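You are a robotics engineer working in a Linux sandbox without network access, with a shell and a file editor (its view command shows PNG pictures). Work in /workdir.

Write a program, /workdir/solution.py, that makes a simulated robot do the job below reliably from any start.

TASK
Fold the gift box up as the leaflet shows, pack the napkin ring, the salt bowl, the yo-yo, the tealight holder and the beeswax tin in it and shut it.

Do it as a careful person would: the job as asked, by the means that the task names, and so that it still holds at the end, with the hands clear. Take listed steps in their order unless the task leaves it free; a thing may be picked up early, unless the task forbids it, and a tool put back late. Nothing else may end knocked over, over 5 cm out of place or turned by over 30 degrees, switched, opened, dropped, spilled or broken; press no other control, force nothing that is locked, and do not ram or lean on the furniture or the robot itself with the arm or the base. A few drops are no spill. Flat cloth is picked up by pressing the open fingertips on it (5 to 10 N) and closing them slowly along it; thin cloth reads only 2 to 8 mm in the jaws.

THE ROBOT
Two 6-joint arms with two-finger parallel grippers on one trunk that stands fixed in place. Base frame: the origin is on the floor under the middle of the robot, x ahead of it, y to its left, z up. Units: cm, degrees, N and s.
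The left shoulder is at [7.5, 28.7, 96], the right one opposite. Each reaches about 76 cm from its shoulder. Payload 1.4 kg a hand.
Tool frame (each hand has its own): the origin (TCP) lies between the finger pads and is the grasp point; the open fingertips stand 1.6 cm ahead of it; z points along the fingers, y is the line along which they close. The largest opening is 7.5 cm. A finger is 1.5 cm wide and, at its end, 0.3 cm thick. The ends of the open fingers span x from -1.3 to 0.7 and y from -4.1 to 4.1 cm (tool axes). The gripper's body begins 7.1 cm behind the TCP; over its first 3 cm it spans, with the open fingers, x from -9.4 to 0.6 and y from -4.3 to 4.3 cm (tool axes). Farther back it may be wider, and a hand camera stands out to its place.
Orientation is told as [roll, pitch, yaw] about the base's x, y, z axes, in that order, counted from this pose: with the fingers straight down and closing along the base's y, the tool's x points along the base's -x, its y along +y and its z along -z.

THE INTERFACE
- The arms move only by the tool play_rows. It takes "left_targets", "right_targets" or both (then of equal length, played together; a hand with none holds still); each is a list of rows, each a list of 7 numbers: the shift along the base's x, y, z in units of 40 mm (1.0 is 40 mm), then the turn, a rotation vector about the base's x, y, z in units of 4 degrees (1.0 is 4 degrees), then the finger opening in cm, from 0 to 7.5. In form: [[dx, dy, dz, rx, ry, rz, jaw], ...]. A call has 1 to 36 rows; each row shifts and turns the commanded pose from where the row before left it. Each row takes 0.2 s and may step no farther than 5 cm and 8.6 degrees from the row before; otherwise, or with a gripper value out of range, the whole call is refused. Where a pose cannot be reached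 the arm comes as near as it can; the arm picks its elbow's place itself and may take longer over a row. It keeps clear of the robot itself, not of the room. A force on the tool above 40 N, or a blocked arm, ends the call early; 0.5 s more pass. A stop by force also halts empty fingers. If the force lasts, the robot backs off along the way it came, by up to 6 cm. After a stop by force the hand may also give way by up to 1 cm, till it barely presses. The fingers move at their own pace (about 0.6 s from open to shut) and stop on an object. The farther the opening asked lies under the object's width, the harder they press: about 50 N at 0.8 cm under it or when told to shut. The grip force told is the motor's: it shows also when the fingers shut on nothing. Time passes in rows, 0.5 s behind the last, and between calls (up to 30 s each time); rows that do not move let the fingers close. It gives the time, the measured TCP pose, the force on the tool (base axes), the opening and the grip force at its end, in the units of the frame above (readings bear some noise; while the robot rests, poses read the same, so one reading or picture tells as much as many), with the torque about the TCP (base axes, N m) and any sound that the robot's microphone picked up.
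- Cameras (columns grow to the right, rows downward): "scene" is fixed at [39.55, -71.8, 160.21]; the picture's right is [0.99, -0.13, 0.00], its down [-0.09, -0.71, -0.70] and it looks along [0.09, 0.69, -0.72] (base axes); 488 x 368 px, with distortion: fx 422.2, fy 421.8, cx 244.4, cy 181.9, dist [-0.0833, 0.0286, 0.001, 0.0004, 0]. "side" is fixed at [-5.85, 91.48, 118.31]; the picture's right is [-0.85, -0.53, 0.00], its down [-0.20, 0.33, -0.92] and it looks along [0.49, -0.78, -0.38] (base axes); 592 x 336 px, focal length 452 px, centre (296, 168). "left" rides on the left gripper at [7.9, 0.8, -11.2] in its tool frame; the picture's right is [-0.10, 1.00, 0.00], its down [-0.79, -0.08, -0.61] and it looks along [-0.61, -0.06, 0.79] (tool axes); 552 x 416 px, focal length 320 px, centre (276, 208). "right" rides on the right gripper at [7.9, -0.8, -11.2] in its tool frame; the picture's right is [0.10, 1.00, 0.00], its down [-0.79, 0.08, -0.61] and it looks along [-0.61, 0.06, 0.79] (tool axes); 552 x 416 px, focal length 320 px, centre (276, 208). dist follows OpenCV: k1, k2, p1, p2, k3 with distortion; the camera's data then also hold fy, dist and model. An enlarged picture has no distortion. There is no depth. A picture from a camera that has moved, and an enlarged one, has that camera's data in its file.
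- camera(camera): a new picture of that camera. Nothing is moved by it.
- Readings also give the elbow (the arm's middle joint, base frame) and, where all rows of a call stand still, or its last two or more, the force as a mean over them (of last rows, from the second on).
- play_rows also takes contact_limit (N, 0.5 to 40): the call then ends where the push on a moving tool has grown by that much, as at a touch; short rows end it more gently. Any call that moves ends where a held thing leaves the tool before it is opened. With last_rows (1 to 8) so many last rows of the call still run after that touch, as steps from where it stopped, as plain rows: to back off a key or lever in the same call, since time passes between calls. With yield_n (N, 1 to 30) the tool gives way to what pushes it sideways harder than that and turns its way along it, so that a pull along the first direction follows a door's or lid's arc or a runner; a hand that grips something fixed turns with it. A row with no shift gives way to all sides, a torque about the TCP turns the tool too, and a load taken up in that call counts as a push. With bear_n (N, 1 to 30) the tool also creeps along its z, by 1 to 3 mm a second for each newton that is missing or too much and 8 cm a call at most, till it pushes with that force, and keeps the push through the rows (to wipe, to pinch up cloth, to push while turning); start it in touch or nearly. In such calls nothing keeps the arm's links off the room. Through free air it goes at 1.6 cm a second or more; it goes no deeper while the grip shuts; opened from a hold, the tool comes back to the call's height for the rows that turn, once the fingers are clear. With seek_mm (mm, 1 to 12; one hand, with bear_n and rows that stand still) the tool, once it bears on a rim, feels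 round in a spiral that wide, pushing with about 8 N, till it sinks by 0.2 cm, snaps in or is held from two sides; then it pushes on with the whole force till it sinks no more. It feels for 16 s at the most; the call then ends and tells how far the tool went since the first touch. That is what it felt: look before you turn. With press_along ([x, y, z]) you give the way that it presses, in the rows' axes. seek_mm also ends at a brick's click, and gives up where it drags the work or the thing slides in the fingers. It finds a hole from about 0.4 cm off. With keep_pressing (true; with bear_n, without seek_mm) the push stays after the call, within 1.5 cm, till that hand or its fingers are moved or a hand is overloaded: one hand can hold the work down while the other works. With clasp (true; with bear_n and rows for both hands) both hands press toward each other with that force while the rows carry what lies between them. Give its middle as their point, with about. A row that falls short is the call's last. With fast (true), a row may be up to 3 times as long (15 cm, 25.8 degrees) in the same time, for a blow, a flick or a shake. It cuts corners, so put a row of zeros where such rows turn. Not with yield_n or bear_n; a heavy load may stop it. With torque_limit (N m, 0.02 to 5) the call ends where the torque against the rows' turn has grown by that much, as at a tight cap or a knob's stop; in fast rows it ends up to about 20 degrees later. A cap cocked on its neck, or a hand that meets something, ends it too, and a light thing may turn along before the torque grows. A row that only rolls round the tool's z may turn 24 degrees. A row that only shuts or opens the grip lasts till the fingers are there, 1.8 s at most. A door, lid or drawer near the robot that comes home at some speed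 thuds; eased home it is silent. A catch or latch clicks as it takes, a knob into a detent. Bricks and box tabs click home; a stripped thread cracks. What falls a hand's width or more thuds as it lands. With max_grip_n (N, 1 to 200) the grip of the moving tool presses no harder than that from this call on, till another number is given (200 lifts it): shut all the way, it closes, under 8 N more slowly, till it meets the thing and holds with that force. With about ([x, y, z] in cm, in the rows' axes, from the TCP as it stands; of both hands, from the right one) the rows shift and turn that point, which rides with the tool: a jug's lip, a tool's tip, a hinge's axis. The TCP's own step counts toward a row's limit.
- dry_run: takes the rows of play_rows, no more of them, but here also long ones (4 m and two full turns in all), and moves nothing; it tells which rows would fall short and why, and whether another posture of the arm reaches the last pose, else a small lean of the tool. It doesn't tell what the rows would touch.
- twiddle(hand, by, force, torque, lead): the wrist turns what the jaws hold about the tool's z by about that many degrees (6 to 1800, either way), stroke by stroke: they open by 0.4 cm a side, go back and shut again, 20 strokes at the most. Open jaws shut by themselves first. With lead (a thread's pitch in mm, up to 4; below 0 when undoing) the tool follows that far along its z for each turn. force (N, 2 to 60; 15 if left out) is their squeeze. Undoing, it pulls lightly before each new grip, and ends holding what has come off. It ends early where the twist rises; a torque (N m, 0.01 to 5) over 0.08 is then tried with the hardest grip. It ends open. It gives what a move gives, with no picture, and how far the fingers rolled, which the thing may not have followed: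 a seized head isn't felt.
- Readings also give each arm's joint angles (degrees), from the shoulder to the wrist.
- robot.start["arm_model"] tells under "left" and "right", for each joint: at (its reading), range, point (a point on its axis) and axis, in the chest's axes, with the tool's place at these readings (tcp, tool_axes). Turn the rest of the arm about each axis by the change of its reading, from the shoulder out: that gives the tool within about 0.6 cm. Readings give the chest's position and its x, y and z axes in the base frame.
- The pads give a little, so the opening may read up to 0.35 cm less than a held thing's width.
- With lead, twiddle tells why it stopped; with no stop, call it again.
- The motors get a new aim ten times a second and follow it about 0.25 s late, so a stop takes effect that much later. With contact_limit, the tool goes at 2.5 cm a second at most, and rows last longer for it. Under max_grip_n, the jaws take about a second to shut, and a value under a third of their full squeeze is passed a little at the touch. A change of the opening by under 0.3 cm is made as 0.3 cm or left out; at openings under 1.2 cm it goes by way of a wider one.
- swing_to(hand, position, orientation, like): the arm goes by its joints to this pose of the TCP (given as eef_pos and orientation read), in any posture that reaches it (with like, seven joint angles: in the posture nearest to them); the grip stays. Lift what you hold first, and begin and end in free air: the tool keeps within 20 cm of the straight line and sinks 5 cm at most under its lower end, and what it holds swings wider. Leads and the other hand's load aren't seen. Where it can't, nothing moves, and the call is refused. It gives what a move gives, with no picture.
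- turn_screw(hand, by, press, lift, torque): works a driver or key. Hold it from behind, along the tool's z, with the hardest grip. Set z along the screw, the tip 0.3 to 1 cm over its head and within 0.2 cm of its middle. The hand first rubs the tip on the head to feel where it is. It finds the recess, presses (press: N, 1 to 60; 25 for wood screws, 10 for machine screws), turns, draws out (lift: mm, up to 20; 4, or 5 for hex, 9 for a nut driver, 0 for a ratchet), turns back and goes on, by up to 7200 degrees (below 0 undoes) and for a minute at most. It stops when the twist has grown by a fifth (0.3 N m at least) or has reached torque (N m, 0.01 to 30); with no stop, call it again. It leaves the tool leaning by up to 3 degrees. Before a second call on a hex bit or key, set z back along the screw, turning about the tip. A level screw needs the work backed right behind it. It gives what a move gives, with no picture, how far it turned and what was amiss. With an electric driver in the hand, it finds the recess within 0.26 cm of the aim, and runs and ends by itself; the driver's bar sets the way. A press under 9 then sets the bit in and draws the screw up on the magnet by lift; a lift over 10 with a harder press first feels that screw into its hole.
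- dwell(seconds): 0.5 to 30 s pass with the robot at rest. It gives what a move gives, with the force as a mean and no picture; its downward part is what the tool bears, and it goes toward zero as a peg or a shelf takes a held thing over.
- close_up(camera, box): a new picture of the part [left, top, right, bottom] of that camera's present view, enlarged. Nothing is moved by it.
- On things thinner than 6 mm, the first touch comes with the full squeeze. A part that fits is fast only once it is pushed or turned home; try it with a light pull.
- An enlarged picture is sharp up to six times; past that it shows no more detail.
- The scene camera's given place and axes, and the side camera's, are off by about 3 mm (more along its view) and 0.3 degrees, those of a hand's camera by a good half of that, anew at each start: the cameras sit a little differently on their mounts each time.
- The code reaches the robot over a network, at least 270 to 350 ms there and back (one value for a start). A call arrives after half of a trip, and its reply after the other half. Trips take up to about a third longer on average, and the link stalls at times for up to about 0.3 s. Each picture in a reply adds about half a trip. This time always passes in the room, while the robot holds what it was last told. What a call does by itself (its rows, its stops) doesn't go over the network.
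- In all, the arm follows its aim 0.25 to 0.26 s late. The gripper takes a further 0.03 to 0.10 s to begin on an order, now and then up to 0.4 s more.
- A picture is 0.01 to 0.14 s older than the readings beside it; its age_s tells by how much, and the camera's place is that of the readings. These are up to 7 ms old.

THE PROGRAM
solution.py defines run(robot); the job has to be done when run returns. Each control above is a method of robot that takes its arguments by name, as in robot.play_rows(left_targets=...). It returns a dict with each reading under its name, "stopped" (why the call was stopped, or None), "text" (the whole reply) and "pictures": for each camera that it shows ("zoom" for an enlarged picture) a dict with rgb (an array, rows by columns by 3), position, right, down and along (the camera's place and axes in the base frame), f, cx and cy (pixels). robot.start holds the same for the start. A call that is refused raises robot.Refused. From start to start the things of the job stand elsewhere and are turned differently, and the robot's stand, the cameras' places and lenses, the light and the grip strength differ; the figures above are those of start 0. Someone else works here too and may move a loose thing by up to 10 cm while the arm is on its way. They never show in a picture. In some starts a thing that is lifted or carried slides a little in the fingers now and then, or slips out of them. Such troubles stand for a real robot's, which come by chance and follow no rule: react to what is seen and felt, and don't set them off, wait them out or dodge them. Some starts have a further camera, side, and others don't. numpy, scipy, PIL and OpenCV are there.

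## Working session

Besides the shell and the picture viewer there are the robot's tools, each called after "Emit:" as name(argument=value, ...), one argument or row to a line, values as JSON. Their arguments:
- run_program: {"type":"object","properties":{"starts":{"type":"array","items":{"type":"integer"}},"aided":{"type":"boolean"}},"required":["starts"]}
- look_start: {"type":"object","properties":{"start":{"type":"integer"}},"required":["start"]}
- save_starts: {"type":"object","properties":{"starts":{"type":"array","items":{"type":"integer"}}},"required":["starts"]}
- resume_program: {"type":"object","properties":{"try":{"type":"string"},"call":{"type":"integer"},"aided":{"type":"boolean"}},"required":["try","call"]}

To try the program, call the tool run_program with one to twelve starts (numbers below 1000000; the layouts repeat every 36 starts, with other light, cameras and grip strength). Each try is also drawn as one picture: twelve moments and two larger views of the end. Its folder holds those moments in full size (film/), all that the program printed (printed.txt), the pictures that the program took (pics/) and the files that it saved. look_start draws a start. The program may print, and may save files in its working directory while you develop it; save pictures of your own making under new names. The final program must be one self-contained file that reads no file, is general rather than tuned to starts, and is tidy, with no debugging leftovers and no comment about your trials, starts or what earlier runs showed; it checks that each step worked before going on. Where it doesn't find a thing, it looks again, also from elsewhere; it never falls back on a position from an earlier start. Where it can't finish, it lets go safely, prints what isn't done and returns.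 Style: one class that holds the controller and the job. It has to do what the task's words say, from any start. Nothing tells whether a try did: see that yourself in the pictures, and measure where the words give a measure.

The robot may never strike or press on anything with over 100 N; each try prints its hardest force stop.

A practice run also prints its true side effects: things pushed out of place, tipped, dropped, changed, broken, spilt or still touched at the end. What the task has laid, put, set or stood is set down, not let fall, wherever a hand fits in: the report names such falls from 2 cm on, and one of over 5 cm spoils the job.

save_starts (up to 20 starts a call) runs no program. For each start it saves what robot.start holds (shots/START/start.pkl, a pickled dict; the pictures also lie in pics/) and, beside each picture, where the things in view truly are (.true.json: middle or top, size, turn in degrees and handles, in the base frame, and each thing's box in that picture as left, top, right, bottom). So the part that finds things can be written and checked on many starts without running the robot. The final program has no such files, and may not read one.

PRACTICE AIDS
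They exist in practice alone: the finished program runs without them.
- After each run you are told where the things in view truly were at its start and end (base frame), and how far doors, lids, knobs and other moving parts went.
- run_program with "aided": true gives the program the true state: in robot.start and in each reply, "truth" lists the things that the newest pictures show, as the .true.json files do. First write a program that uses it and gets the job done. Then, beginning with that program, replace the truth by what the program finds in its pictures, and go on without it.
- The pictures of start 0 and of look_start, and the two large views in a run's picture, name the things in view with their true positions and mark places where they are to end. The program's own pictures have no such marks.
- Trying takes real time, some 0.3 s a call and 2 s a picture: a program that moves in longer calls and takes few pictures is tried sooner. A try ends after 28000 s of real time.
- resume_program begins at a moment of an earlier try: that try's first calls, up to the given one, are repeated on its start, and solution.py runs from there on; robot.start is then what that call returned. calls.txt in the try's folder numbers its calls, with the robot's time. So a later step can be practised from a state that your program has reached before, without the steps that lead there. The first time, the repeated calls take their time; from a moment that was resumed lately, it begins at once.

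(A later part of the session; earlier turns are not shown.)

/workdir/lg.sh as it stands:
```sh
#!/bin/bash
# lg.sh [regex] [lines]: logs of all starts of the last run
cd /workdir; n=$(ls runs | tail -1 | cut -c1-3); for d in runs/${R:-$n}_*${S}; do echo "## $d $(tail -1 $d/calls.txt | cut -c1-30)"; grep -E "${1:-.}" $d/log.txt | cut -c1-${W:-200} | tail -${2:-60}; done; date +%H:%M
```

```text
truly, at the start (base frame, cm): gift box middle [45.1, 27.0, 74.1], turned 13.0 degrees; napkin ring middle [50.0, -2.7, 75.2], turned 127.0 degrees; gift box inside top [45.0, 27.2, 74.3], turned 13.0 degrees; salt bowl middle [36.0, -9.5, 75.2], turned 111.0 degrees; yo-yo middle [40.6, -22.9, 75.2], turned -79.0 degrees; tealight holder middle [62.9, -13.1, 75.2], turned 92.0 degrees; beeswax tin middle [62.5, 0.8, 75.0], turned -33.0 degrees; gift box left front ear middle [36.5, 12.5, 74.1], turned to -0.0 degrees (shut 90.0, open 0.0); gift box left side middle [33.7, 24.4, 74.1], turned to 0.0 degrees (shut 90.0, open 0.0); gift box front wall middle [47.8, 15.2, 74.1], turned to -0.0 degrees (shut 90.0, open 0.0); gift box inner wall middle [49.0, 9.8, 74.1], turned to 0.0 degrees (shut 90.0, open 0.0); gift box wall top middle [48.4, 12.5, 74.1], turned to -0.0 degrees (shut 90.0, open 0.0); gift box left back ear middle [31.1, 36.2, 74.1], turned to 0.0 degrees (shut 90.0, open 0.0); gift box back wall middle [42.4, 38.8, 74.1], turned to -0.0 degrees (shut 90.0, open 0.0); gift box right front ear middle [59.1, 17.7, 74.1], turned to -0.0 degrees (shut 90.0, open 0.0); gift box right side middle [56.4, 29.6, 74.1], turned to 0.0 degrees (shut 90.0, open 0.0)
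truly, at the end (base frame, cm): gift box middle [39.8, 0.3, 74.1], turned 15.0 degrees; napkin ring middle [39.7, 0.4, 75.5], turned 125.0 degrees; gift box inside top [39.8, 0.4, 74.3], turned 15.0 degrees; salt bowl middle [36.3, -4.9, 75.5], turned 126.0 degrees; yo-yo middle [42.7, 5.7, 75.5], turned -34.0 degrees; tealight holder middle [34.0, 3.5, 75.5], turned 104.0 degrees; beeswax tin middle [44.9, -2.6, 75.3], turned -34.0 degrees; gift box left lid wing middle [31.5, -1.5, 77.2], turned to 96.2 degrees (shut 90.0, open 0.0); gift box left side middle [31.0, -2.0, 76.6], turned to 90.7 degrees (shut 90.0, open 0.0); gift box lid middle [39.6, 1.0, 79.1], turned to 92.4 degrees (shut 90.0, open 0.0); gift box left front ear middle [36.2, -10.3, 76.6], turned to 89.6 degrees (shut 90.0, open 0.0); gift box wall top middle [42.2, -8.8, 79.1], turned to 89.5 degrees (shut 90.0, open 0.0); gift box left back ear middle [31.3, 7.7, 76.6], turned to 89.8 degrees (shut 90.0, open 0.0); gift box lid flap middle [42.0, -8.0, 77.1], turned to 87.2 degrees (shut 90.0, open 0.0); gift box inner wall middle [42.1, -8.4, 76.6], turned to 89.7 degrees (shut 90.0, open 0.0); gift box front wall middle [42.3, -9.1, 76.6], turned to 89.4 degrees (shut 90.0, open 0.0)
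truly, parts that move: gift box left front ear turns from 90 (shut) to 0 (open) degrees: -0 at the start, -13.7 to 152.5 on the way, 89.6 at the end; gift box left side turns from 90 (shut) to 0 (open) degrees: 0 at the start, 0 to 141.1 on the way, 90.7 at the end; gift box front wall turns from 90 (shut) to 0 (open) degrees: -0 at the start, -0 to 90.7 on the way, 89.4 at the end; gift box inner wall turns from 90 (shut) to 0 (open) degrees: 0 at the start, 0 to 111 on the way, 89.7 at the end; gift box wall top turns from 90 (shut) to 0 (open) degrees: -0 at the start, -0 to 98.5 on the way, 89.5 at the end; gift box left back ear turns from 90 (shut) to 0 (open) degrees: 0 at the start, -13.6 to 155.1 on the way, 89.8 at the end; gift box back wall turns from 90 (shut) to 0 (open) degrees: -0 at the start, -0.2 to 91.5 on the way, 87.5 at the end; gift box right front ear turns from 90 (shut) to 0 (open) degrees: -0 at the start, -5.6 to 159.5 on the way, 89.6 at the end

start 6: the program ran to its end; ended at 1749 s after 530 calls; force stops 1, the hardest at 40 N; side effects: none; picture: runs/104_start6/film.png
truly, at the start (base frame, cm): gift box middle [45.1, 9.5, 74.1], turned 14.0 degrees; napkin ring middle [31.3, -21.4, 75.2], turned 132.0 degrees; gift box inside top [45.1, 9.6, 74.3], turned 14.0 degrees; salt bowl middle [34.6, -34.3, 75.2], turned -37.0 degrees; yo-yo middle [59.8, -21.9, 75.2], turned 135.0 degrees; tealight holder middle [41.5, -22.6, 75.2], turned 113.0 degrees; beeswax tin middle [57.2, -35.6, 75.0], turned 5.0 degrees; gift box left side middle [33.9, 6.7, 74.1], turned to 0.0 degrees (shut 90.0, open 0.0); gift box left front ear middle [36.8, -5.2, 74.1], turned to -0.0 degrees (shut 90.0, open 0.0); gift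 box left back ear middle [31.0, 18.4, 74.1], turned to 0.0 degrees (shut 90.0, open 0.0); gift box front wall middle [48.1, -2.3, 74.1], turned to -0.0 degrees (shut 90.0, open 0.0); gift box wall top middle [48.7, -5.0, 74.1], turned to -0.0 degrees (shut 90.0, open 0.0); gift box inner wall middle [49.4, -7.7, 74.1], turned to 0.0 degrees (shut 90.0, open 0.0); gift box back wall middle [42.2, 21.2, 74.1], turned to -0.0 degrees (shut 90.0, open 0.0); gift box left lid wing middle [29.0, 30.2, 74.1], turned to 0.0 degrees (shut 90.0, open 0.0); gift box right side middle [56.4, 12.3, 74.1], turned to 0.0 degrees (shut 90.0, open 0.0)
truly, at the end (base frame, cm): gift box middle [38.3, 8.1, 74.2], turned 1.0 degrees; napkin ring middle [51.5, -16.3, 75.2], turned 134.0 degrees; gift box inside top [38.3, 8.3, 74.3], turned 1.0 degrees; salt bowl middle [34.6, -34.3, 75.2], turned -37.0 degrees; yo-yo middle [59.8, -21.9, 75.2], turned 135.0 degrees; tealight holder middle [59.5, -14.1, 75.2], turned 105.0 degrees; beeswax tin middle [57.2, -35.6, 75.0], turned 5.0 degrees; gift box inner wall middle [38.5, -2.2, 79.6], turned to 65.0 degrees (shut 90.0, open 0.0); gift box wall top middle [38.6, -4.5, 78.4], turned to 40.8 degrees (shut 90.0, open 0.0); gift box left front ear middle [32.0, -1.5, 76.9], turned to 87.4 degrees (shut 90.0, open 0.0); gift box left side middle [28.9, 7.9, 76.6], turned to 83.6 degrees (shut 90.0, open 0.0); gift box front wall middle [38.6, -3.1, 76.1], turned to 52.6 degrees (shut 90.0, open 0.0); gift box right front ear middle [45.1, -1.3, 77.0], turned to 86.1 degrees (shut 90.0, open 0.0); gift box left back ear middle [31.4, 17.3, 76.9], turned to 89.0 degrees (shut 90.0, open 0.0); gift box right side middle [47.8, 8.3, 76.6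], turned to 81.8 degrees (shut 90.0, open 0.0); gift box right back ear middle [44.8, 17.5, 77.0], turned to 91.8 degrees (shut 90.0, open 0.0)
truly, parts that move: gift box left side turns from 90 (shut) to 0 (open) degrees: 0 at the start, 0 to 141 on the way, 83.6 at the end; gift box left front ear turns from 90 (shut) to 0 (open) degrees: -0 at the start, -13.6 to 150.1 on the way, 87.4 at the end; gift box left back ear turns from 90 (shut) to 0 (open) degrees: 0 at the start, -13.5 to 152.5 on the way, 89 at the end; gift box front wall turns from 90 (shut) to 0 (open) degrees: -0 at the start, -0 to 91.4 on the way, 52.6 at the end; gift box wall top turns from 90 (shut) to 0 (open) degrees: -0 at the start, -0 to 95.9 on the way, 40.8 at the end; gift box inner wall turns from 90 (shut) to 0 (open) degrees: 0 at the start, 0 to 110.3 on the way, 65 at the end; gift box back wall turns from 90 (shut) to 0 (open) degrees: -0 at the start, -0.1 to 9.8 on the way, 0.1 at the end; gift box left lid wing turns from 90 (shut) to 0 (open) degrees: 0 at the start, 0 to 0.8 on the way, 0.7 at the end

start 8: the program ran to its end; ended at 2097 s after 722 calls; force stops 1, the hardest at 40 N; side effects: none; picture: runs/104_start8/film.png
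truly, at the start (base frame, cm): gift box middle [32.2, 19.5, 74.1], turned -23.0 degrees; napkin ring middle [24.9, -5.5, 75.2], turned 85.0 degrees; gift box inside top [32.2, 19.7, 74.3], turned -23.0 degrees; salt bowl middle [46.3, -17.5, 75.2], turned 118.0 degrees; yo-yo middle [22.2, -25.1, 75.2], turned 98.0 degrees; tealight holder middle [30.7, -21.7, 75.2], turned 23.0 degrees; beeswax tin middle [40.8, -6.9, 75.0], turned 109.0 degrees; gift box front wall middle [27.4, 8.4, 74.1], turned to -0.0 degrees (shut 90.0, open 0.0); gift box wall top middle [26.3, 5.8, 74.1], turned to -0.0 degrees (shut 90.0, open 0.0); gift box right front ear middle [38.0, 3.7, 74.1], turned to -0.0 degrees (shut 90.0, open 0.0); gift box inner wall middle [25.2, 3.3, 74.1], turned to 0.0 degrees (shut 90.0, open 0.0); gift box right side middle [42.9, 15.0, 74.1], turned to 0.0 degrees (shut 90.0, open 0.0); gift box left front ear middle [16.7, 12.9, 74.1], turned to -0.0 degrees (shut 90.0, open 0.0); gift box left side middle [21.5, 24.1, 74.1], turned to 0.0 degrees (shut 90.0, open 0.0); gift box back wall middle [36.9, 30.7, 74.1], turned to -0.0 degrees (shut 90.0, open 0.0); gift box right back ear middle [47.6, 26.1, 74.1], turned to 0.0 degrees (shut 90.0, open 0.0)
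truly, at the end (base frame, cm): gift box middle [34.9, 11.2, 74.2], turned 1.0 degrees; napkin ring middle [20.3, -14.4, 76.2], turned 162.0 degrees; gift box inside top [34.9, 11.4, 74.3], turned 1.0 degrees; salt bowl middle [46.3, -17.5, 75.2], turned 118.0 degrees; yo-yo middle [60.1, -16.6, 75.2], turned -22.0 degrees; tealight holder middle [52.9, -11.2, 75.2], turned 31.0 degrees; beeswax tin middle [53.0, -22.4, 75.0], turned 79.0 degrees; gift box inner wall middle [35.1, 0.7, 79.4], turned to 66.5 degrees (shut 90.0, open 0.0); gift box wall top middle [35.1, -1.6, 78.2], turned to 42.9 degrees (shut 90.0, open 0.0); gift box right front ear middle [41.7, 1.8, 77.0], turned to 85.5 degrees (shut 90.0, open 0.0); gift box front wall middle [35.1, 0.0, 76.0], turned to 49.4 degrees (shut 90.0, open 0.0); gift box left front ear middle [28.5, 1.6, 76.9], turned to 86.0 degrees (shut 90.0, open 0.0); gift box right side middle [44.4, 11.4, 76.6], turned to 81.7 degrees (shut 90.0, open 0.0); gift box left side middle [25.4, 11.0, 76.6], turned to 83.7 degrees (shut 90.0, open 0.0); gift box right back ear middle [41.5, 20.6, 77.0], turned to 90.8 degrees (shut 90.0, open 0.0); gift box left back ear middle [28.0, 20.4, 76.9], turned to 89.1 degrees (shut 90.0, open 0.0)
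truly, parts that move: gift box front wall turns from 90 (shut) to 0 (open) degrees: -0 at the start, -0 to 90.7 on the way, 49.4 at the end; gift box wall top turns from 90 (shut) to 0 (open) degrees: -0 at the start, -0 to 98.3 on the way, 42.9 at the end; gift box right front ear turns from 90 (shut) to 0 (open) degrees: -0 at the start, -5.3 to 155.1 on the way, 85.5 at the end; gift box inner wall turns from 90 (shut) to 0 (open) degrees: 0 at the start, 0 to 112.2 on the way, 66.5 at the end; gift box right side turns from 90 (shut) to 0 (open) degrees: 0 at the start, 0 to 137 on the way, 81.7 at the end; gift box left front ear turns from 90 (shut) to 0 (open) degrees: -0 at the start, -12.8 to 149.2 on the way, 86 at the end; gift box left side turns from 90 (shut) to 0 (open) degrees: 0 at the start, 0 to 140.7 on the way, 83.7 at the end; gift box back wall turns from 90 (shut) to 0 (open) degrees: -0 at the start, -0.2 to 9.4 on the way, 0.1 at the end

start 9: the program ran to its end; ended at 2250 s after 716 calls; force stops 2, the hardest at 40 N; side effects: none; picture: runs/104_start9/film.png
truly, at the start (base frame, cm): gift box middle [45.7, 17.9, 74.1], turned -1.0 degrees; napkin ring middle [33.2, -23.1, 75.2], turned -70.0 degrees; gift box inside top [45.7, 18.0, 74.3], turned -1.0 degrees; salt bowl middle [62.1, -20.8, 75.2], turned -47.0 degrees; yo-yo middle [37.2, -13.1, 75.2], turned 24.0 degrees; tealight holder middle [41.7, -26.9, 75.2], turned -87.0 degrees; beeswax tin middle [52.0, -17.2, 75.0], turned -64.0 degrees; gift box left front ear middle [33.9, 5.8, 74.1], turned to -0.0 degrees (shut 90.0, open 0.0); gift box left side middle [34.1, 18.0, 74.1], turned to 0.0 degrees (shut 90.0, open 0.0); gift box front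 wall middle [45.5, 5.7, 74.1], turned to -0.0 degrees (shut 90.0, open 0.0); gift box wall top middle [45.5, 3.0, 74.1], turned to -0.0 degrees (shut 90.0, open 0.0); gift box inner wall middle [45.4, 0.2, 74.1], turned to 0.0 degrees (shut 90.0, open 0.0); gift box left back ear middle [34.3, 30.1, 74.1], turned to 0.0 degrees (shut 90.0, open 0.0); gift box right front ear middle [57.1, 5.5, 74.1], turned to -0.0 degrees (shut 90.0, open 0.0); gift box back wall middle [45.9, 30.0, 74.1], turned to -0.0 degrees (shut 90.0, open 0.0); gift box right side middle [57.3, 17.7, 74.1], turned to 0.0 degrees (shut 90.0, open 0.0)
truly, at the end (base frame, cm): gift box middle [38.1, 12.9, 74.1], turned 1.0 degrees; napkin ring middle [56.5, -9.7, 75.2], turned -70.0 degrees; gift box inside top [38.1, 13.0, 74.3], turned 1.0 degrees; salt bowl middle [62.1, -20.8, 75.2], turned -47.0 degrees; yo-yo middle [49.9, -25.5, 75.2], turned 9.0 degrees; tealight holder middle [57.1, -28.3, 75.2], turned -90.0 degrees; beeswax tin middle [52.0, -17.2, 75.0], turned -64.0 degrees; gift box right back ear middle [44.3, 22.1, 76.6], turned to 94.0 degrees (shut 90.0, open 0.0); gift box left back ear middle [31.4, 22.1, 76.6], turned to 88.3 degrees (shut 90.0, open 0.0); gift box wall top middle [38.3, 3.5, 79.0], turned to 92.0 degrees (shut 90.0, open 0.0); gift box right side middle [47.2, 13.1, 76.6], turned to 89.5 degrees (shut 90.0, open 0.0); gift box left side middle [28.9, 12.7, 76.6], turned to 89.4 degrees (shut 90.0, open 0.0); gift box back wall middle [37.8, 25.0, 74.3], turned to 3.2 degrees (shut 90.0, open 0.0); gift box inner wall middle [38.2, 3.9, 76.6], turned to 87.1 degrees (shut 90.0, open 0.0); gift box front wall middle [38.3, 3.2, 76.6], turned to 89.4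 degrees (shut 90.0, open 0.0); gift box right front ear middle [44.5, 3.7, 76.6], turned to 89.6 degrees (shut 90.0, open 0.0)
truly, parts that move: gift box left front ear turns from 90 (shut) to 0 (open) degrees: -0 at the start, -14.4 to 151.3 on the way, 89.6 at the end; gift box left side turns from 90 (shut) to 0 (open) degrees: 0 at the start, 0 to 141.5 on the way, 89.4 at the end; gift box front wall turns from 90 (shut) to 0 (open) degrees: -0 at the start, -0 to 90.9 on the way, 89.4 at the end; gift box wall top turns from 90 (shut) to 0 (open) degrees: -0 at the start, -0.1 to 92 on the way, 92 at the end; gift box inner wall turns from 90 (shut) to 0 (open) degrees: 0 at the start, 0 to 110.7 on the way, 87.1 at the end; gift box left back ear turns from 90 (shut) to 0 (open) degrees: 0 at the start, -14.4 to 151.9 on the way, 88.3 at the end; gift box right front ear turns from 90 (shut) to 0 (open) degrees: -0 at the start, -4.7 to 155.2 on the way, 89.6 at the end; gift box back wall turns from 90 (shut) to 0 (open) degrees: -0 at the start, -0.3 to 10.4 on the way, 3.2 at the end

start 11: the program ran to its end; ended at 2258 s after 707 calls; force stops 2, the hardest at 40 N; side effects: none; picture: runs/104_start11/film.png
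truly, at the start (base frame, cm): gift box middle [40.9, 20.4, 74.1], turned 1.0 degrees; napkin ring middle [36.0, -4.0, 75.2], turned 77.0 degrees; gift box inside top [40.9, 20.6, 74.3], turned 1.0 degrees; salt bowl middle [43.2, -13.2, 75.2], turned 26.0 degrees; yo-yo middle [60.9, -7.5, 75.2], turned -26.0 degrees; tealight holder middle [33.1, -15.0, 75.2], turned 92.0 degrees; beeswax tin middle [46.0, -25.2, 75.0], turned -65.0 degrees; gift box left side middle [29.2, 20.2, 74.1], turned to 0.0 degrees (shut 90.0, open 0.0); gift box front wall middle [41.1, 8.3, 74.1], turned to -0.0 degrees (shut 90.0, open 0.0); gift box left front ear middle [29.5, 7.9, 74.1], turned to -0.0 degrees (shut 90.0, open 0.0); gift box wall top middle [41.1, 5.5, 74.1], turned to -0.0 degrees (shut 90.0, open 0.0); gift box inner wall middle [41.2, 2.7, 74.1], turned to 0.0 degrees (shut 90.0, open 0.0); gift box back wall middle [40.6, 32.5, 74.1], turned to -0.0 degrees (shut 90.0, open 0.0); gift box left back ear middle [29.0, 32.2, 74.1], turned to 0.0 degrees (shut 90.0, open 0.0); gift box right side middle [52.5, 20.6, 74.1], turned to 0.0 degrees (shut 90.0, open 0.0); gift box right front ear middle [52.7, 8.4, 74.1], turned to -0.0 degrees (shut 90.0, open 0.0)
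truly, at the end (base frame, cm): gift box middle [41.6, -1.6, 74.1], turned 12.0 degrees; napkin ring middle [41.1, -1.7, 75.5], turned 75.0 degrees; gift box inside top [41.5, -1.4, 74.3], turned 12.0 degrees; salt bowl middle [37.5, -6.5, 75.5], turned 38.0 degrees; yo-yo middle [44.1, 3.5, 75.5], turned 2.0 degrees; tealight holder middle [35.6, 1.6, 75.5], turned 12.0 degrees; beeswax tin middle [46.3, -4.9, 75.3], turned -37.0 degrees; gift box left lid wing middle [33.2, -3.0, 77.2], turned to 97.6 degrees (shut 90.0, open 0.0); gift box left side middle [32.6, -3.5, 76.6], turned to 89.9 degrees (shut 90.0, open 0.0); gift box left front ear middle [37.5, -12.0, 76.6], turned to 89.6 degrees (shut 90.0, open 0.0); gift box wall top middle [43.6, -10.7, 79.1], turned to 89.5 degrees (shut 90.0, open 0.0); gift box lid middle [41.4, -0.9, 79.1], turned to 92.1 degrees (shut 90.0, open 0.0); gift box lid flap middle [43.4, -9.9, 77.1], turned to 87.5 degrees (shut 90.0, open 0.0); gift box inner wall middle [43.5, -10.3, 76.6], turned to 89.7 degrees (shut 90.0, open 0.0); gift box front wall middle [43.6, -11.0, 76.6], turned to 89.4 degrees (shut 90.0, open 0.0); gift box left back ear middle [33.3, 6.2, 76.6], turned to 89.4 degrees (shut 90.0, open 0.0)
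truly, parts that move: gift box left side turns from 90 (shut) to 0 (open) degrees: 0 at the start, 0 to 140.7 on the way, 89.9 at the end; gift box front wall turns from 90 (shut) to 0 (open) degrees: -0 at the start, -0 to 90.8 on the way, 89.4 at the end; gift box left front ear turns from 90 (shut) to 0 (open) degrees: -0 at the start, -12.7 to 154.3 on the way, 89.6 at the end; gift box wall top turns from 90 (shut) to 0 (open) degrees: -0 at the start, -0 to 97.8 on the way, 89.5 at the end; gift box inner wall turns from 90 (shut) to 0 (open) degrees: 0 at the start, 0 to 111.2 on the way, 89.7 at the end; gift box back wall turns from 90 (shut) to 0 (open) degrees: -0 at the start, -0.1 to 91.5 on the way, 87.5 at the end; gift box left back ear turns from 90 (shut) to 0 (open) degrees: 0 at the start, -12.7 to 150.5 on the way, 89.4 at the end; gift box right side turns from 90 (shut) to 0 (open) degrees: 0 at the start, 0 to 138.9 on the way, 89.6 at the end

start 12: the program ran to its end; ended at 1945 s after 600 calls; force stops 2, the hardest at 40 N; side effects: none; picture: runs/104_start12/film.png
truly, at the start (base frame, cm): gift box middle [46.8, 15.5, 74.1], turned 15.0 degrees; napkin ring middle [35.7, -16.0, 75.2], turned 98.0 degrees; gift box inside top [46.8, 15.7, 74.3], turned 15.0 degrees; salt bowl middle [37.3, -6.2, 75.2], turned 106.0 degrees; yo-yo middle [48.5, -16.5, 75.2], turned -124.0 degrees; tealight holder middle [26.2, -16.0, 75.2], turned -26.0 degrees; beeswax tin middle [55.7, -25.7, 75.0], turned -34.0 degrees; gift box left side middle [35.6, 12.5, 74.1], turned to 0.0 degrees (shut 90.0, open 0.0); gift box left front ear middle [38.8, 0.7, 74.1], turned to -0.0 degrees (shut 90.0, open 0.0); gift box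 left back ear middle [32.5, 24.1, 74.1], turned to 0.0 degrees (shut 90.0, open 0.0); gift box front wall middle [50.0, 3.8, 74.1], turned to -0.0 degrees (shut 90.0, open 0.0); gift box wall top middle [50.7, 1.1, 74.1], turned to -0.0 degrees (shut 90.0, open 0.0); gift box inner wall middle [51.4, -1.5, 74.1], turned to 0.0 degrees (shut 90.0, open 0.0); gift box back wall middle [43.6, 27.2, 74.1], turned to -0.0 degrees (shut 90.0, open 0.0); gift box right side middle [58.0, 18.5, 74.1], turned to 0.0 degrees (shut 90.0, open 0.0); gift box left lid wing middle [30.3, 36.0, 74.1], turned to 0.0 degrees (shut 90.0, open 0.0)
truly, at the end (base frame, cm): gift box middle [40.7, -0.3, 74.1], turned 13.0 degrees; napkin ring middle [40.7, -0.4, 75.5], turned 107.0 degrees; gift box inside top [40.7, -0.2, 74.3], turned 13.0 degrees; salt bowl middle [37.0, -5.3, 75.5], turned 104.0 degrees; yo-yo middle [43.7, 5.3, 75.5], turned -94.0 degrees; tealight holder middle [34.9, 2.9, 75.5], turned -77.0 degrees; beeswax tin middle [45.5, -3.3, 75.3], turned -5.0 degrees; gift box left lid wing middle [32.4, -1.9, 77.2], turned to 97.8 degrees (shut 90.0, open 0.0); gift box left side middle [31.8, -2.4, 76.6], turned to 90.7 degrees (shut 90.0, open 0.0); gift box lid middle [40.5, 0.4, 79.1], turned to 92.4 degrees (shut 90.0, open 0.0); gift box left front ear middle [36.8, -10.8, 76.6], turned to 89.6 degrees (shut 90.0, open 0.0); gift box wall top middle [42.9, -9.4, 79.1], turned to 89.4 degrees (shut 90.0, open 0.0); gift box left back ear middle [32.4, 7.3, 76.6], turned to 89.5 degrees (shut 90.0, open 0.0); gift box lid flap middle [42.7, -8.6, 77.1], turned to 87.2 degrees (shut 90.0, open 0.0); gift box inner wall middle [42.8, -9.1, 76.6], turned to 89.8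 degrees (shut 90.0, open 0.0); gift box front wall middle [43.0, -9.7, 76.6], turned to 89.4 degrees (shut 90.0, open 0.0)
truly, parts that move: gift box left side turns from 90 (shut) to 0 (open) degrees: 0 at the start, 0 to 139.6 on the way, 90.7 at the end; gift box left front ear turns from 90 (shut) to 0 (open) degrees: -0 at the start, -10.6 to 151.9 on the way, 89.6 at the end; gift box left back ear turns from 90 (shut) to 0 (open) degrees: 0 at the start, -10.6 to 150.8 on the way, 89.5 at the end; gift box front wall turns from 90 (shut) to 0 (open) degrees: -0 at the start, -0 to 90.7 on the way, 89.4 at the end; gift box wall top turns from 90 (shut) to 0 (open) degrees: -0 at the start, -0 to 98.4 on the way, 89.4 at the end; gift box inner wall turns from 90 (shut) to 0 (open) degrees: 0 at the start, 0 to 109.5 on the way, 89.8 at the end; gift box back wall turns from 90 (shut) to 0 (open) degrees: -0 at the start, -0.2 to 91.4 on the way, 87.5 at the end; gift box right side turns from 90 (shut) to 0 (open) degrees: 0 at the start, 0 to 138.6 on the way, 89.6 at the end
```

```bash
cd /workdir; ./lg.sh 'PRINT|rror|GAVE|DONE|thud| packed' 12
```

```text
## runs/104_start0 467 1512.6 s camera
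PRINT Trouble in folding the front wall: the front wall doesn't roll over ['fold_front', 'roll_front'] []
PRINT Trouble in folding the back wall: the back wall sinks back ['fold_back'] []
PRINT Trouble in folding the back wall: the back wall sinks back ['fold_back'] []
PRINT Trouble in folding the back wall: the back wall sinks back ['fold_back'] []
GAVE UP folding the back wall
## runs/104_start1 714 2272.0 s camera
PRINT Trouble in raising the sides: stopped in row 13 (left hand): the force on the tool passed its limit at 40 N (the readings are from after the stop) ['raise_sides', 'stroke'] ['self.move(hand, Key
PRINT Trouble in raising the sides: stopped in row 11 (left hand): the force on the tool passed its limit at 40 N (the readings are from after the stop) ['raise_sides', 'stroke'] ['self.move(hand, Key
PRINT Trouble in raising the sides: stopped in row 9 (left hand): the force on the tool passed its limit at 40 N (the readings are from after the stop) ['raise_sides', 'stroke'] ['self.move(hand, Key(
PRINT Trouble in raising the sides: the left hand falls short ['raise_sides', 'stroke', 'touch_down'] ['self.move(hand, Key(at=np.add(at, (0, 0, 1))), Key(by=(0, 0,']
PRINT Trouble in raising the sides: the left hand falls short ['raise_sides', 'stroke', 'touch_down'] ['self.move(hand, Key(at=np.add(at, (0, 0, 1))), Key(by=(0, 0,']
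PRINT Trouble in raising the sides: the left hand falls short ['raise_sides', 'stroke', 'touch_down'] ['self.move(hand, Key(at=np.add(at, (0, 0, 1))), Key(by=(0, 0,']
PRINT Trouble in raising the sides: the left hand falls short ['raise_sides', 'stroke', 'touch_down'] ['self.move(hand, Key(at=np.add(at, (0, 0, 1))), Key(by=(0, 0,']
PRINT Trouble in raising the sides: stopped in row 11 (left hand): the force on the tool passed its limit at 40 N (the readings are from after the stop) ['raise_sides', 'stroke'] ['self.move(hand, Key
 packed True napk(0.0,0.0) teal(-4.7,4.5) salt(-4.5,-4.0) yo-y(4.2,4.2) bees(4.0,-4.2)
DONE LFE=90 LS=90 FW=89 WT=90 IW=90 LBE=89 BW=87 RFE=90 RS=90 LW=97 LID=92 RBE=90 FL=88 RW=94
## runs/104_start11 707 2257.8 s camera
PRINT Trouble in raising the sides: stopped in row 10 (left hand): the force on the tool passed its limit at 40 N (the readings are from after the stop) ['raise_sides', 'stroke'] ['self.move(hand, Key
PRINT Trouble in raising the sides: stopped in row 14 (left hand): the force on the tool passed its limit at 40 N (the readings are from after the stop) ['raise_sides', 'stroke'] ['self.move(hand, Key
PRINT Trouble in raising the sides: stopped in row 5 (left hand): the arm was blocked (hand on something outside) ['raise_sides', 'stroke'] ["self.move(hand, Key(R=beside['R']), Key(width=span - 0.3, 
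PRINT Trouble in raising the sides: stopped in row 12 (left hand): the arm was blocked (hand on something outside) ['raise_sides', 'stroke', 'touch_down'] ['self.move(hand, Key(at=np.add(at, (0, 0, 1)
PRINT Trouble in raising the sides: stopped in row 5 (left hand): the arm was blocked (hand on something outside) ['raise_sides', 'stroke'] ["self.move(hand, Key(R=beside['R']), Key(width=span - 0.3, 
PRINT Trouble in raising the sides: stopped in row 12 (left hand): the arm was blocked (hand on something outside) ['raise_sides', 'stroke', 'touch_down'] ['self.move(hand, Key(at=np.add(at, (0, 0, 1)
PRINT Trouble in raising the sides: stopped in row 5 (left hand): the arm was blocked (hand on something outside) ['raise_sides', 'stroke'] ["self.move(hand, Key(R=beside['R']), Key(width=span - 0.3, 
PRINT Trouble in raising the sides: stopped in row 12 (left hand): the arm was blocked (hand on something outside) ['raise_sides', 'stroke', 'touch_down'] ['self.move(hand, Key(at=np.add(at, (0, 0, 1)
 packed True napk(-0.3,0.0) teal(-5.5,4.5) salt(-5.0,-3.5) yo-y(3.7,4.2) bees(3.8,-4.3)
PRINT Trouble in shutting the lid: the lid springs open ['shut'] []
DONE LS=90 FW=89 LFE=90 WT=90 IW=90 BW=88 LBE=89 RS=90 RFE=90 RBE=91 LW=98 LID=92 RW=98 FL=88
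## runs/104_start12 600 1944.8 s camera
PRINT Trouble in raising the sides: stopped in row 13 (left hand): the force on the tool passed its limit at 40 N (the readings are from after the stop) ['raise_sides', 'stroke'] ['self.move(hand, Key
PRINT Trouble in raising the sides: stopped in row 12 (left hand): the force on the tool passed its limit at 40 N (the readings are from after the stop) ['raise_sides', 'stroke'] ['self.move(hand, Key
 packed True napk(-0.2,-0.0) teal(-5.0,4.7) salt(-5.0,-3.5) yo-y(4.2,4.8) bees(3.8,-4.0)
DONE LS=91 LFE=90 LBE=90 FW=89 WT=89 IW=90 BW=88 RS=90 LW=98 RBE=90 LID=92 RW=93 FL=87 RFE=90
## runs/104_start13 593 1921.6 s camera
 packed True napk(0.0,0.2) teal(-5.0,4.8) salt(-4.7,-4.0) yo-y(4.5,4.5) bees(4.3,-4.0)
DONE LFE=90 LS=91 FW=89 WT=90 IW=89 LBE=90 RFE=90 BW=88 RS=90 LW=97 LID=92 RBE=90 RW=97 FL=88
## runs/104_start2 690 2309.0 s camera
 packed True napk(-0.3,0.0) teal(-5.0,4.8) salt(-5.0,-3.5) yo-y(4.2,4.8) bees(4.0,-4.0)
DONE LS=90 LFE=90 FW=89 WT=89 IW=90 LBE=89 BW=87 RS=90 RFE=90 LW=99 LID=92 RBE=89 FL=87 RW=98
## runs/104_start3 632 2103.3 s camera
PRINT Trouble in folding the right back ear: the right side is not in the jaws ['fold_ear', 'hold_side'] []
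PRINT Trouble in folding the front wall: the front wall doesn't roll over ['fold_front', 'roll_front'] []
 packed True napk(0.0,0.2) teal(-5.0,4.7) salt(-4.5,-3.8) yo-y(4.3,4.5) bees(4.0,-4.0)
DONE LS=91 LFE=90 LBE=90 IW=98 WT=81 FW=90 BW=87 LW=97 LID=92 RS=90 RFE=90 RBE=90 RW=91 FL=87
## runs/104_start34 590 1961.1 s camera
 packed True napk(-0.3,0.0) teal(-4.8,4.5) salt(-4.8,-3.7) yo-y(4.5,4.5) bees(4.0,-4.0)
DONE FW=89 WT=89 IW=90 LFE=90 RFE=90 LS=90 RS=90 BW=88 LBE=90 RBE=90 LID=93 RW=94 LW=98 FL=87
## runs/104_start4 603 1883.7 s camera
PRINT Trouble in raising the sides: stopped in row 10 (left hand): the force on the tool passed its limit at 40 N (the readings are from after the stop) ['raise_sides', 'stroke'] ['self.move(hand, Key
PRINT Trouble in raising the sides: stopped in row 10 (left hand): the force on the tool passed its limit at 40 N (the readings are from after the stop) ['raise_sides', 'stroke'] ['self.move(hand, Key
 packed True napk(-0.0,0.3) teal(-5.0,4.8) salt(-5.0,-3.7) yo-y(4.3,4.5) bees(4.2,-4.0)
DONE LFE=90 LS=91 FW=89 IW=90 WT=90 LBE=90 BW=88 RFE=90 RS=90 LW=96 LID=92 RBE=90 RW=93 FL=87
## runs/104_start6 530 1748.4 s camera
PRINT Trouble in raising the sides: stopped in row 8 (left hand): the force on the tool passed its limit at 40 N (the readings are from after the stop) ['raise_sides', 'stroke'] ['self.move(hand, Key(
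PRINT Trouble in folding the front wall: the front wall doesn't roll over ['fold_front', 'roll_front'] []
PRINT Trouble in folding the front wall: the front wall's tabs have not clicked home ['fold_front'] []
PRINT Trouble in folding the front wall: the front wall doesn't roll over ['fold_front', 'roll_front'] []
PRINT Trouble in folding the front wall: the front wall doesn't roll over ['fold_front', 'roll_front'] []
GAVE UP folding the front wall
## runs/104_start8 722 2096.2 s camera
PRINT Trouble in folding the front wall: the front wall's tabs have not clicked home ['fold_front'] []
PRINT Trouble in folding the front wall: stopped in row 25 (right hand): the force on the tool passed its limit at 40 N (the readings are from after the stop) ['fold_front', 'sink_tabs'] ["self.move('
PRINT Trouble in folding the front wall: the front wall doesn't roll over ['fold_front', 'roll_front'] []
PRINT Trouble in folding the front wall: the front wall doesn't roll over ['fold_front', 'roll_front'] []
GAVE UP folding the front wall
## runs/104_start9 716 2249.3 s camera
PRINT Trouble in making room: stopped in row 13 (right hand): the arm was blocked ['make_room', 'transfer', 'travel'] ['self.travel(hand, above)']
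PRINT Trouble in raising the sides: stopped in row 14 (right hand): the arm was blocked ['stroke', 'park', 'take_posture', 'travel'] ['self.travel(hand, Key(R=M[:3, :3], at=apply(M, (0, 0, TIP)),']
PRINT Trouble in raising the sides: stopped in row 5 (left hand): the arm was blocked (hand on something outside) ['raise_sides', 'stroke'] ["self.move(hand, Key(R=beside['R']), Key(width=span - 0.3, 
PRINT Trouble in raising the sides: stopped in row 5 (left hand): the arm was blocked (hand on something outside) ['raise_sides', 'stroke'] ["self.move(hand, Key(R=beside['R']), Key(width=span - 0.3, 
PRINT Trouble in raising the sides: stopped in row 5 (left hand): the arm was blocked (hand on something outside) ['raise_sides', 'stroke'] ["self.move(hand, Key(R=beside['R']), Key(width=span - 0.3, 
PRINT Trouble in raising the sides: stopped in row 6 (left hand): the force on the tool passed its limit at 40 N (the readings are from after the stop) ['raise_sides', 'stroke'] ['self.move(hand, Key(
PRINT Trouble in raising the sides: stopped in row 7 (left hand): the force on the tool passed its limit at 40 N (the readings are from after the stop) ['raise_sides', 'stroke'] ['self.move(hand, Key(
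PRINT Trouble in folding the front wall: the front wall doesn't roll over ['fold_front', 'roll_front'] []
PRINT Trouble in folding the back wall: the back wall sinks back ['fold_back'] []
PRINT Trouble in folding the back wall: the back wall sinks back ['fold_back'] []
PRINT Trouble in folding the back wall: the back wall sinks back ['fold_back'] []
GAVE UP folding the back wall
03:47
```

```bash
cd /workdir; for n in 0 9; do echo "## $n"; sed -n '/== folding the left back ear/,$p' runs/104_start$n/log.txt | cut -c1-170 | head -42; done; echo; grep -h "^raise_front\|^roll_front" runs/104_*/log.txt | cut -c1-120
```

```text
## 0
== folding the left back ear call 325 t 1040 cpu 29
 look 330 r 82!IW 0.68!FW!WT!IW 0.69!FW!WT 0.84 1.00 (39.8,7.5,0) err0.7,0.2,0.4 
raise_front 2/0/0w0.0F2 26/8/7w0.2F17 91/40/14w6.0F7
roll_front 73/54/11w5.6F1 74/59/13w3.7F5 74/52/13w3.1F4 91/6/3w0.3F8
PRINT Trouble in folding the front wall: the front wall doesn't roll over ['fold_front', 'roll_front'] []
 look 350 l 0.75 0.74 (39.8,7.5,0) err0.5,-2.1,0.2 
 look 353 l 0.70!LW 0.69!LW (40.3,7.9,0) err1.0,-1.7,-0.0 
 look 357 r IW 0.78!IW!right tab 0.95 0.99 0.78 0.99 (40.1,9.5,1) err0.8,-0.1,1.1 
 look 365 l 0.64 0.65 (39.0,7.5,0) err0.8,-0.3,0.3 LS=83/82
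 look 368 l 0.61 0.61!LBE (39.0,7.5,0) err0.8,-0.3,0.3 LS=83/82
 look 371 l 0.64 0.64!LBE (39.1,4.1,-0) err1.0,-3.7,0.2 LS=84/82
slide_box 84/82w7.0F1
 look 378 l 0.73 0.74 (39.0,7.5,0) err1.0,-3.7,0.7 LS=84/82
 look 381 l 0.66!LBE!LW 0.66!LBE!LW (38.9,8.1,-1) err0.9,-3.1,-0.0 LS=85/82
slide_box 82/82w0.2F1
raise_front 52/25/9w0.0F1 52/25/9w0.0F1 52/25/9w0.0F0
roll_front 89/97/62w1.7F7 89/95/65w1.5F7 89/84/82w1.3F8 89/74/98w1.1F10
sink_tabs 14 89/77/93w1.4F4 89/72/101w1.1F3 89/72/102w1.2F7 89/71/103w1.2F5
sink_tabs 17 89/71/103w1.4F4 90/70/108w1.0F6 90/70/108w1.0F5 90/70/110w1.0F7
   > 410 heard: click, click
sink_tabs 19 89/70/104w1.5F3 90/70/110w0.9F6 90/70/110w0.9F4 90/80/100w0.9F4
 look 421 r !FL!RW 0.57!FL 0.66!FL 0.64!FL 1.00 1.00 (39.1,9.4,-2) err0.9,0.0,0.6 
== folding the front wall call 421 t 1364 cpu 45
 look 425 l 1.00 (39.1,9.4,-3) err1.0,-0.0,0.2 
 look 434 l 1.00 (38.3,9.7,-5) err0.8,0.4,0.3 BW=-0/-0
fold_back -0w0.0F3 -0w0.0F14 -0w3.0F3
PRINT Trouble in folding the back wall: the back wall sinks back ['fold_back'] []
 look 437 l 1.00 (38.4,9.4,-5) err0.9,0.1,0.2 
 look 440 l 1.00 (38.5,9.4,-5) err1.0,0.1,0.3 
 look 449 l 1.00 (37.8,9.7,-6) err1.0,0.3,0.5 BW=0/-0
fold_back 0w0.0F1 -0w0.0F17 -0w3.0F2
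PRINT Trouble in folding the back wall: the back wall sinks back ['fold_back'] []
 look 452 l 1.00 (37.7,9.4,-6) err0.9,0.0,0.2 
 look 455 l 1.00 (37.7,9.4,-6) err0.9,0.1,0.2 
 look 464 l 1.00 (36.5,10.3,-8) err0.9,0.5,0.4 BW=1/-0
fold_back 0w0.0F2 -2w0.0F16 -0w3.0F2
PRINT Trouble in folding the back wall: the back wall sinks back ['fold_back'] []
 look 467 l 1.00 (36.6,9.9,-8) err1.0,0.1,0.2 
GAVE UP folding the back wall
## 9
== folding the left back ear call 602 t 1870 cpu 54
 look 607 r 79!IW 0.67!FW!WT!IW 0.71!FW!WT 0.85 1.00 (38.6,7.6,1) err0.7,0.5,0.1 
raise_front 3/1/1w0.0F2 28/8/7w0.2F18 91/40/14w5.9F8
roll_front 69/35/21w5.7F1 75/44/26w3.6F6 74/39/30w3.3F3 91/4/7w0.3F8
PRINT Trouble in folding the front wall: the front wall doesn't roll over ['fold_front', 'roll_front'] []
 look 627 l 0.75 0.73 (38.6,7.6,1) err0.4,-2.0,-0.7 
 look 630 l 0.70!LW 0.71!LW (39.2,8.1,1) err1.0,-1.6,-0.6 
 look 634 r W 0.84!IW 0.86!IW 0.90 0.88 0.82!FW 0.88 (38.9,9.3,2) err0.8,-0.4,0.2 
raise_front 51/19/16w0.0F1 51/19/16w0.2F17 90/56/38w4.3F4
roll_front 90/83/42w5.7F3 89/89/57w3.6F3 90/90/71w2.5F0 90/69/111w0.9F2
sink_tabs 14 90/70/106w1.3F2 90/70/110w0.8F9 90/70/110w0.9F3 90/80/100w0.9F2
   > 656 heard: click, click
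sink_tabs 17 90/79/100w1.3F1 90/80/101w0.9F3 90/80/101w0.9F4 90/80/100w0.9F4
 look 667 r .74!IW 0.75!IW 0.72!FL 0.72!FL 1.00 1.00 (38.9,10.0,2) err1.0,0.2,0.2 
== folding the front wall call 667 t 2099 cpu 62
 look 672 l 1.00 (39.0,10.0,2) err1.1,0.2,-0.1 
   > 675 stopped in row 12 (left hand): the held thing left the tool; the commanded pose is now the measured one
 look 683 l 0.99 (40.1,12.1,2) err0.8,0.5,0.1 BW=2/3
fold_back 5w0.0F2 5w0.0F15 3w3.0F2
PRINT Trouble in folding the back wall: the back wall sinks back ['fold_back'] []
 look 686 l 1.00 (40.2,12.0,2) err1.0,0.4,-0.1 
 look 689 l 1.00 (40.2,12.1,2) err1.0,0.4,-0.1 
 look 698 l 0.99 (39.7,13.1,2) err0.9,0.5,0.3 BW=2/4
fold_back 4w0.0F1 4w0.0F17 4w3.0F1
PRINT Trouble in folding the back wall: the back wall sinks back ['fold_back'] []
 look 701 l 0.99 (39.9,12.9,2) err1.0,0.3,-0.0 
 look 704 l 0.99 (39.9,12.9,2) err1.0,0.3,-0.0 
 look 713 l 0.99 (38.9,13.4,1) err0.8,0.5,0.3 BW=1/3
fold_back 4w0.0F1 4w0.0F16 3w3.0F2
PRINT Trouble in folding the back wall: the back wall sinks back ['fold_back'] []
 look 716 l 0.99 (39.0,13.3,1) err1.0,0.4,-0.1 
GAVE UP folding the back wall

raise_front 2/0/0w0.0F2 26/8/7w0.2F17 91/40/14w6.0F7
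roll_front 73/54/11w5.6F1 74/59/13w3.7F5 74/52/13w3.1F4 91/6/3w0.3F8
raise_front 52/25/9w0.0F1 52/25/9w0.0F1 52/25/9w0.0F0
roll_front 89/97/62w1.7F7 89/95/65w1.5F7 89/84/82w1.3F8 89/74/98w1.1F10
raise_front 2/0/0w0.0F2 26/8/7w0.2F17 91/41/14w6.0F5
roll_front 91/97/22w5.6F3 90/98/50w3.4F8 90/97/60w2.7F2 90/71/110w0.9F3
raise_front 1/0/0w0.0F1 26/8/7w0.2F18 91/43/13w5.9F2
roll_front 91/92/20w5.6F5 90/98/49w3.5F6 90/95/62w2.6F2 90/70/110w0.9F4
raise_front 1/0/0w0.0F2 26/8/7w0.2F18 91/41/14w6.0F4
roll_front 91/98/15w5.6F4 91/98/49w3.4F5 91/97/60w2.7F3 90/71/110w0.9F4
raise_front 2/1/0w0.0F3 27/8/7w0.2F19 91/44/13w6.0F4
roll_front 91/90/23w5.6F4 90/98/52w3.3F6 91/96/60w2.8F2 90/70/110w0.9F4
raise_front 1/-0/0w0.0F3 25/8/7w0.2F15 91/42/14w6.0F5
roll_front 91/97/23w5.6F2 90/98/51w3.5F5 90/96/60w2.8F2 90/70/110w0.9F3
raise_front 3/1/1w0.0F3 29/8/7w0.2F16 91/45/13w5.9F6
roll_front 74/47/9w5.6F1 75/58/12w3.6F7 78/54/12w3.5F3 91/9/3w0.4F12
raise_front 51/28/6w0.0F1 51/28/6w0.0F2 51/28/6w0.0F3
roll_front 83/87/21w3.6F15 83/86/22w3.6F11 84/82/29w2.7F12 90/67/108w0.9F12
raise_front 1/0/0w0.0F2 25/8/7w0.2F18 91/42/13w6.0F4
roll_front 91/98/15w5.7F5 91/98/48w3.5F6 91/97/60w2.6F2 90/71/110w0.9F4
raise_front 2/0/0w0.0F1 28/8/7w0.2F18 91/44/14w6.0F7
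roll_front 91/98/16w5.6F4 91/98/51w3.3F5 91/96/60w2.8F2 90/70/110w0.9F3
raise_front 2/1/0w0.0F2 28/8/7w0.2F17 91/41/14w6.0F5
roll_front 69/46/11w5.6F2 76/53/15w3.5F4 75/48/14w3.0F3 91/7/2w0.3F9
raise_front 50/26/9w0.0F1 50/26/9w0.2F20 82/58/16w6.0F3
roll_front 89/89/36w5.6F2 89/96/41w4.1F8 89/96/41w4.1F1 90/70/110w0.9F6
raise_front 52/52/62w0.0F1 52/52/62w0.2F19 80/54/68w4.4F5
roll_front 68/35/75w4.7F2 66/26/84w4.6F2 62/25/86w4.6F2 55/27/86w4.6F2
raise_front 52/41/65w7.0F3 52/41/65w0.0F1 52/41/65w0.0F1
roll_front 66/28/90w4.7F2 63/29/90w4.7F2 60/29/90w4.7F2 54/29/90w4.7F2
raise_front 1/-0/-0w0.0F2 25/8/7w0.2F18 91/41/13w6.0F5
roll_front 91/98/20w5.6F4 91/98/51w3.3F7 90/96/60w2.9F4 90/72/109w0.9F2
raise_front 52/52/61w0.0F2 52/52/61w0.2F18 85/50/66w4.4F5
roll_front 64/38/83w4.8F3 61/32/89w4.7F3 58/30/91w4.7F2 54/30/91w4.7F2
raise_front 52/45/66w0.0F2 52/45/66w0.2F14 90/45/59w4.3F5
roll_front 66/29/86w4.7F1 61/31/88w4.7F1 56/31/89w4.7F2 52/31/89w4.7F0
raise_front 3/1/1w0.0F2 28/8/7w0.2F18 91/40/14w5.9F8
roll_front 69/35/21w5.7F1 75/44/26w3.6F6 74/39/30w3.3F3 91/4/7w0.3F8
raise_front 51/19/16w0.0F1 51/19/16w0.2F17 90/56/38w4.3F4
roll_front 90/83/42w5.7F3 89/89/57w3.6F3 90/90/71w2.5F0 90/69/111w0.9F2
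```

```bash
cd /workdir; sed -n '421,434p' runs/104_start0/calls.txt | cut -c1-200; ls runs/104_start0 | grep -v view_ | tr '\n' ' '; ls runs/104_start0/film | tr '\n' ' '; echo; grep -H "^fold_back\|^cal" runs/104_*/log.txt runs/094_*/log.txt | cut -c6-110
```

```text
421 1364.2 s camera
422 1374.2 s play_rows
423 1382.3 s play_rows
424 1384.3 s dwell
425 1384.6 s camera
426 1388.8 s play_rows
427 1391.8 s play_rows
428 1396.8 s play_rows
429 1405.6 s dwell
430 1410.4 s play_rows
431 1413.4 s play_rows
432 1417.2 s play_rows
433 1419.2 s dwell
434 1419.5 s camera
calls.txt film film.png log.txt pics printed.txt solution.py state_128.pkl state_151.pkl state_238.pkl state_257.pkl state_269.pkl state_283.pkl state_297.pkl state_311.pkl state_325.pkl state_421.pkl state_79.pkl 00_0s.png 01_39s.png 02_93s.png 03_139s.png 04_232s.png 05_331s.png 06_543s.png 07_751s.png 08_927s.png 09_1089s.png 10_1347s.png 11_1513s.png 
104_start0/log.txt:cal 22 0.8 err0.8,0.3,0.5 edge 27.5
104_start0/log.txt:fold_back -0w0.0F3 -0w0.0F14 -0w3.0F3
104_start0/log.txt:fold_back 0w0.0F1 -0w0.0F17 -0w3.0F2
104_start0/log.txt:fold_back 0w0.0F2 -2w0.0F16 -0w3.0F2
104_start1/log.txt:cal 21 1.0 err-0.3,0.1,0.4 edge 26.5
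104_start1/log.txt:fold_back 91w0.2F19 34w0.2F10 34w3.2F1
104_start11/log.txt:cal 21 0.5 err0.1,-0.1,0.3 edge 27.0
104_start11/log.txt:fold_back 92w0.2F22 34w0.2F5 34w3.2F1
104_start12/log.txt:cal 22 0.7 err-0.2,-0.3,-0.1 edge 21.5
104_start12/log.txt:fold_back 91w0.2F20 34w0.2F12 34w3.2F3
104_start13/log.txt:cal 22 0.5 err0.0,-0.4,-0.4 edge 22.0
104_start13/log.txt:fold_back 91w0.2F20 34w0.2F11 34w3.2F1
104_start2/log.txt:cal 22 0.7 err0.0,0.1,-0.1 edge 22.0
104_start2/log.txt:fold_back 91w0.2F20 34w0.2F9 34w3.2F2
104_start3/log.txt:cal 22 0.7 err0.5,0.2,0.3 edge 22.0
104_start3/log.txt:fold_back 91w0.2F18 34w0.2F12 34w3.2F1
104_start34/log.txt:cal 22 0.7 err-0.2,-0.3,-0.3 edge 17.5
104_start34/log.txt:fold_back 80w0.2F21 30w0.2F11 28w3.2F1
104_start4/log.txt:cal 22 1.1 err0.6,-0.3,-0.4 edge 27.5
104_start4/log.txt:fold_back 92w0.2F19 34w0.2F5 34w3.2F3
104_start6/log.txt:cal 22 0.7 err0.4,-0.3,-0.4 edge 27.0
104_start8/log.txt:cal 22 1.3 err0.2,-0.6,-0.2 edge 17.5
104_start9/log.txt:cal 22 1.3 err0.9,0.4,0.2 edge 27.5
104_start9/log.txt:fold_back 5w0.0F2 5w0.0F15 3w3.0F2
104_start9/log.txt:fold_back 4w0.0F1 4w0.0F17 4w3.0F1
104_start9/log.txt:fold_back 4w0.0F1 4w0.0F16 3w3.0F2
094_start10/log.txt:cal 22 0.6 err-0.6,-0.2,-0.3 edge 31.0
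094_start10/log.txt:fold_back 91w0.2F22 34w0.2F11 33w3.2F4
094_start13/log.txt:cal 22 0.7 err0.0,-0.4,-0.4 edge 22.0
094_start2/log.txt:cal 22 0.9 err0.0,0.1,-0.1 edge 21.5
094_start20/log.txt:cal 22 1.2 err-0.4,0.1,0.0 edge 31.5
094_start20/log.txt:fold_back 91w0.2F20 34w0.2F10 34w3.2F2
094_start21/log.txt:cal 22 0.8 err0.1,-0.1,-0.2 edge 27.0
094_start21/log.txt:fold_back 83w0.2F20 31w0.2F11 30w3.2F2
094_start28/log.txt:cal 22 1.0 err-1.2,0.1,0.6 edge 25.5
094_start28/log.txt:fold_back 91w0.2F18 34w0.2F11 34w3.1F1
094_start34/log.txt:cal 22 0.7 err-0.2,-0.3,-0.2 edge 17.0
094_start34/log.txt:fold_back 81w0.2F24 30w0.2F12 29w3.2F1
094_start35/log.txt:cal 21 1.0 err-0.3,-0.1,0.0 edge 36.5
094_start35/log.txt:fold_back 1w0.2F0 0w7.0F3 0w0.0F1
```

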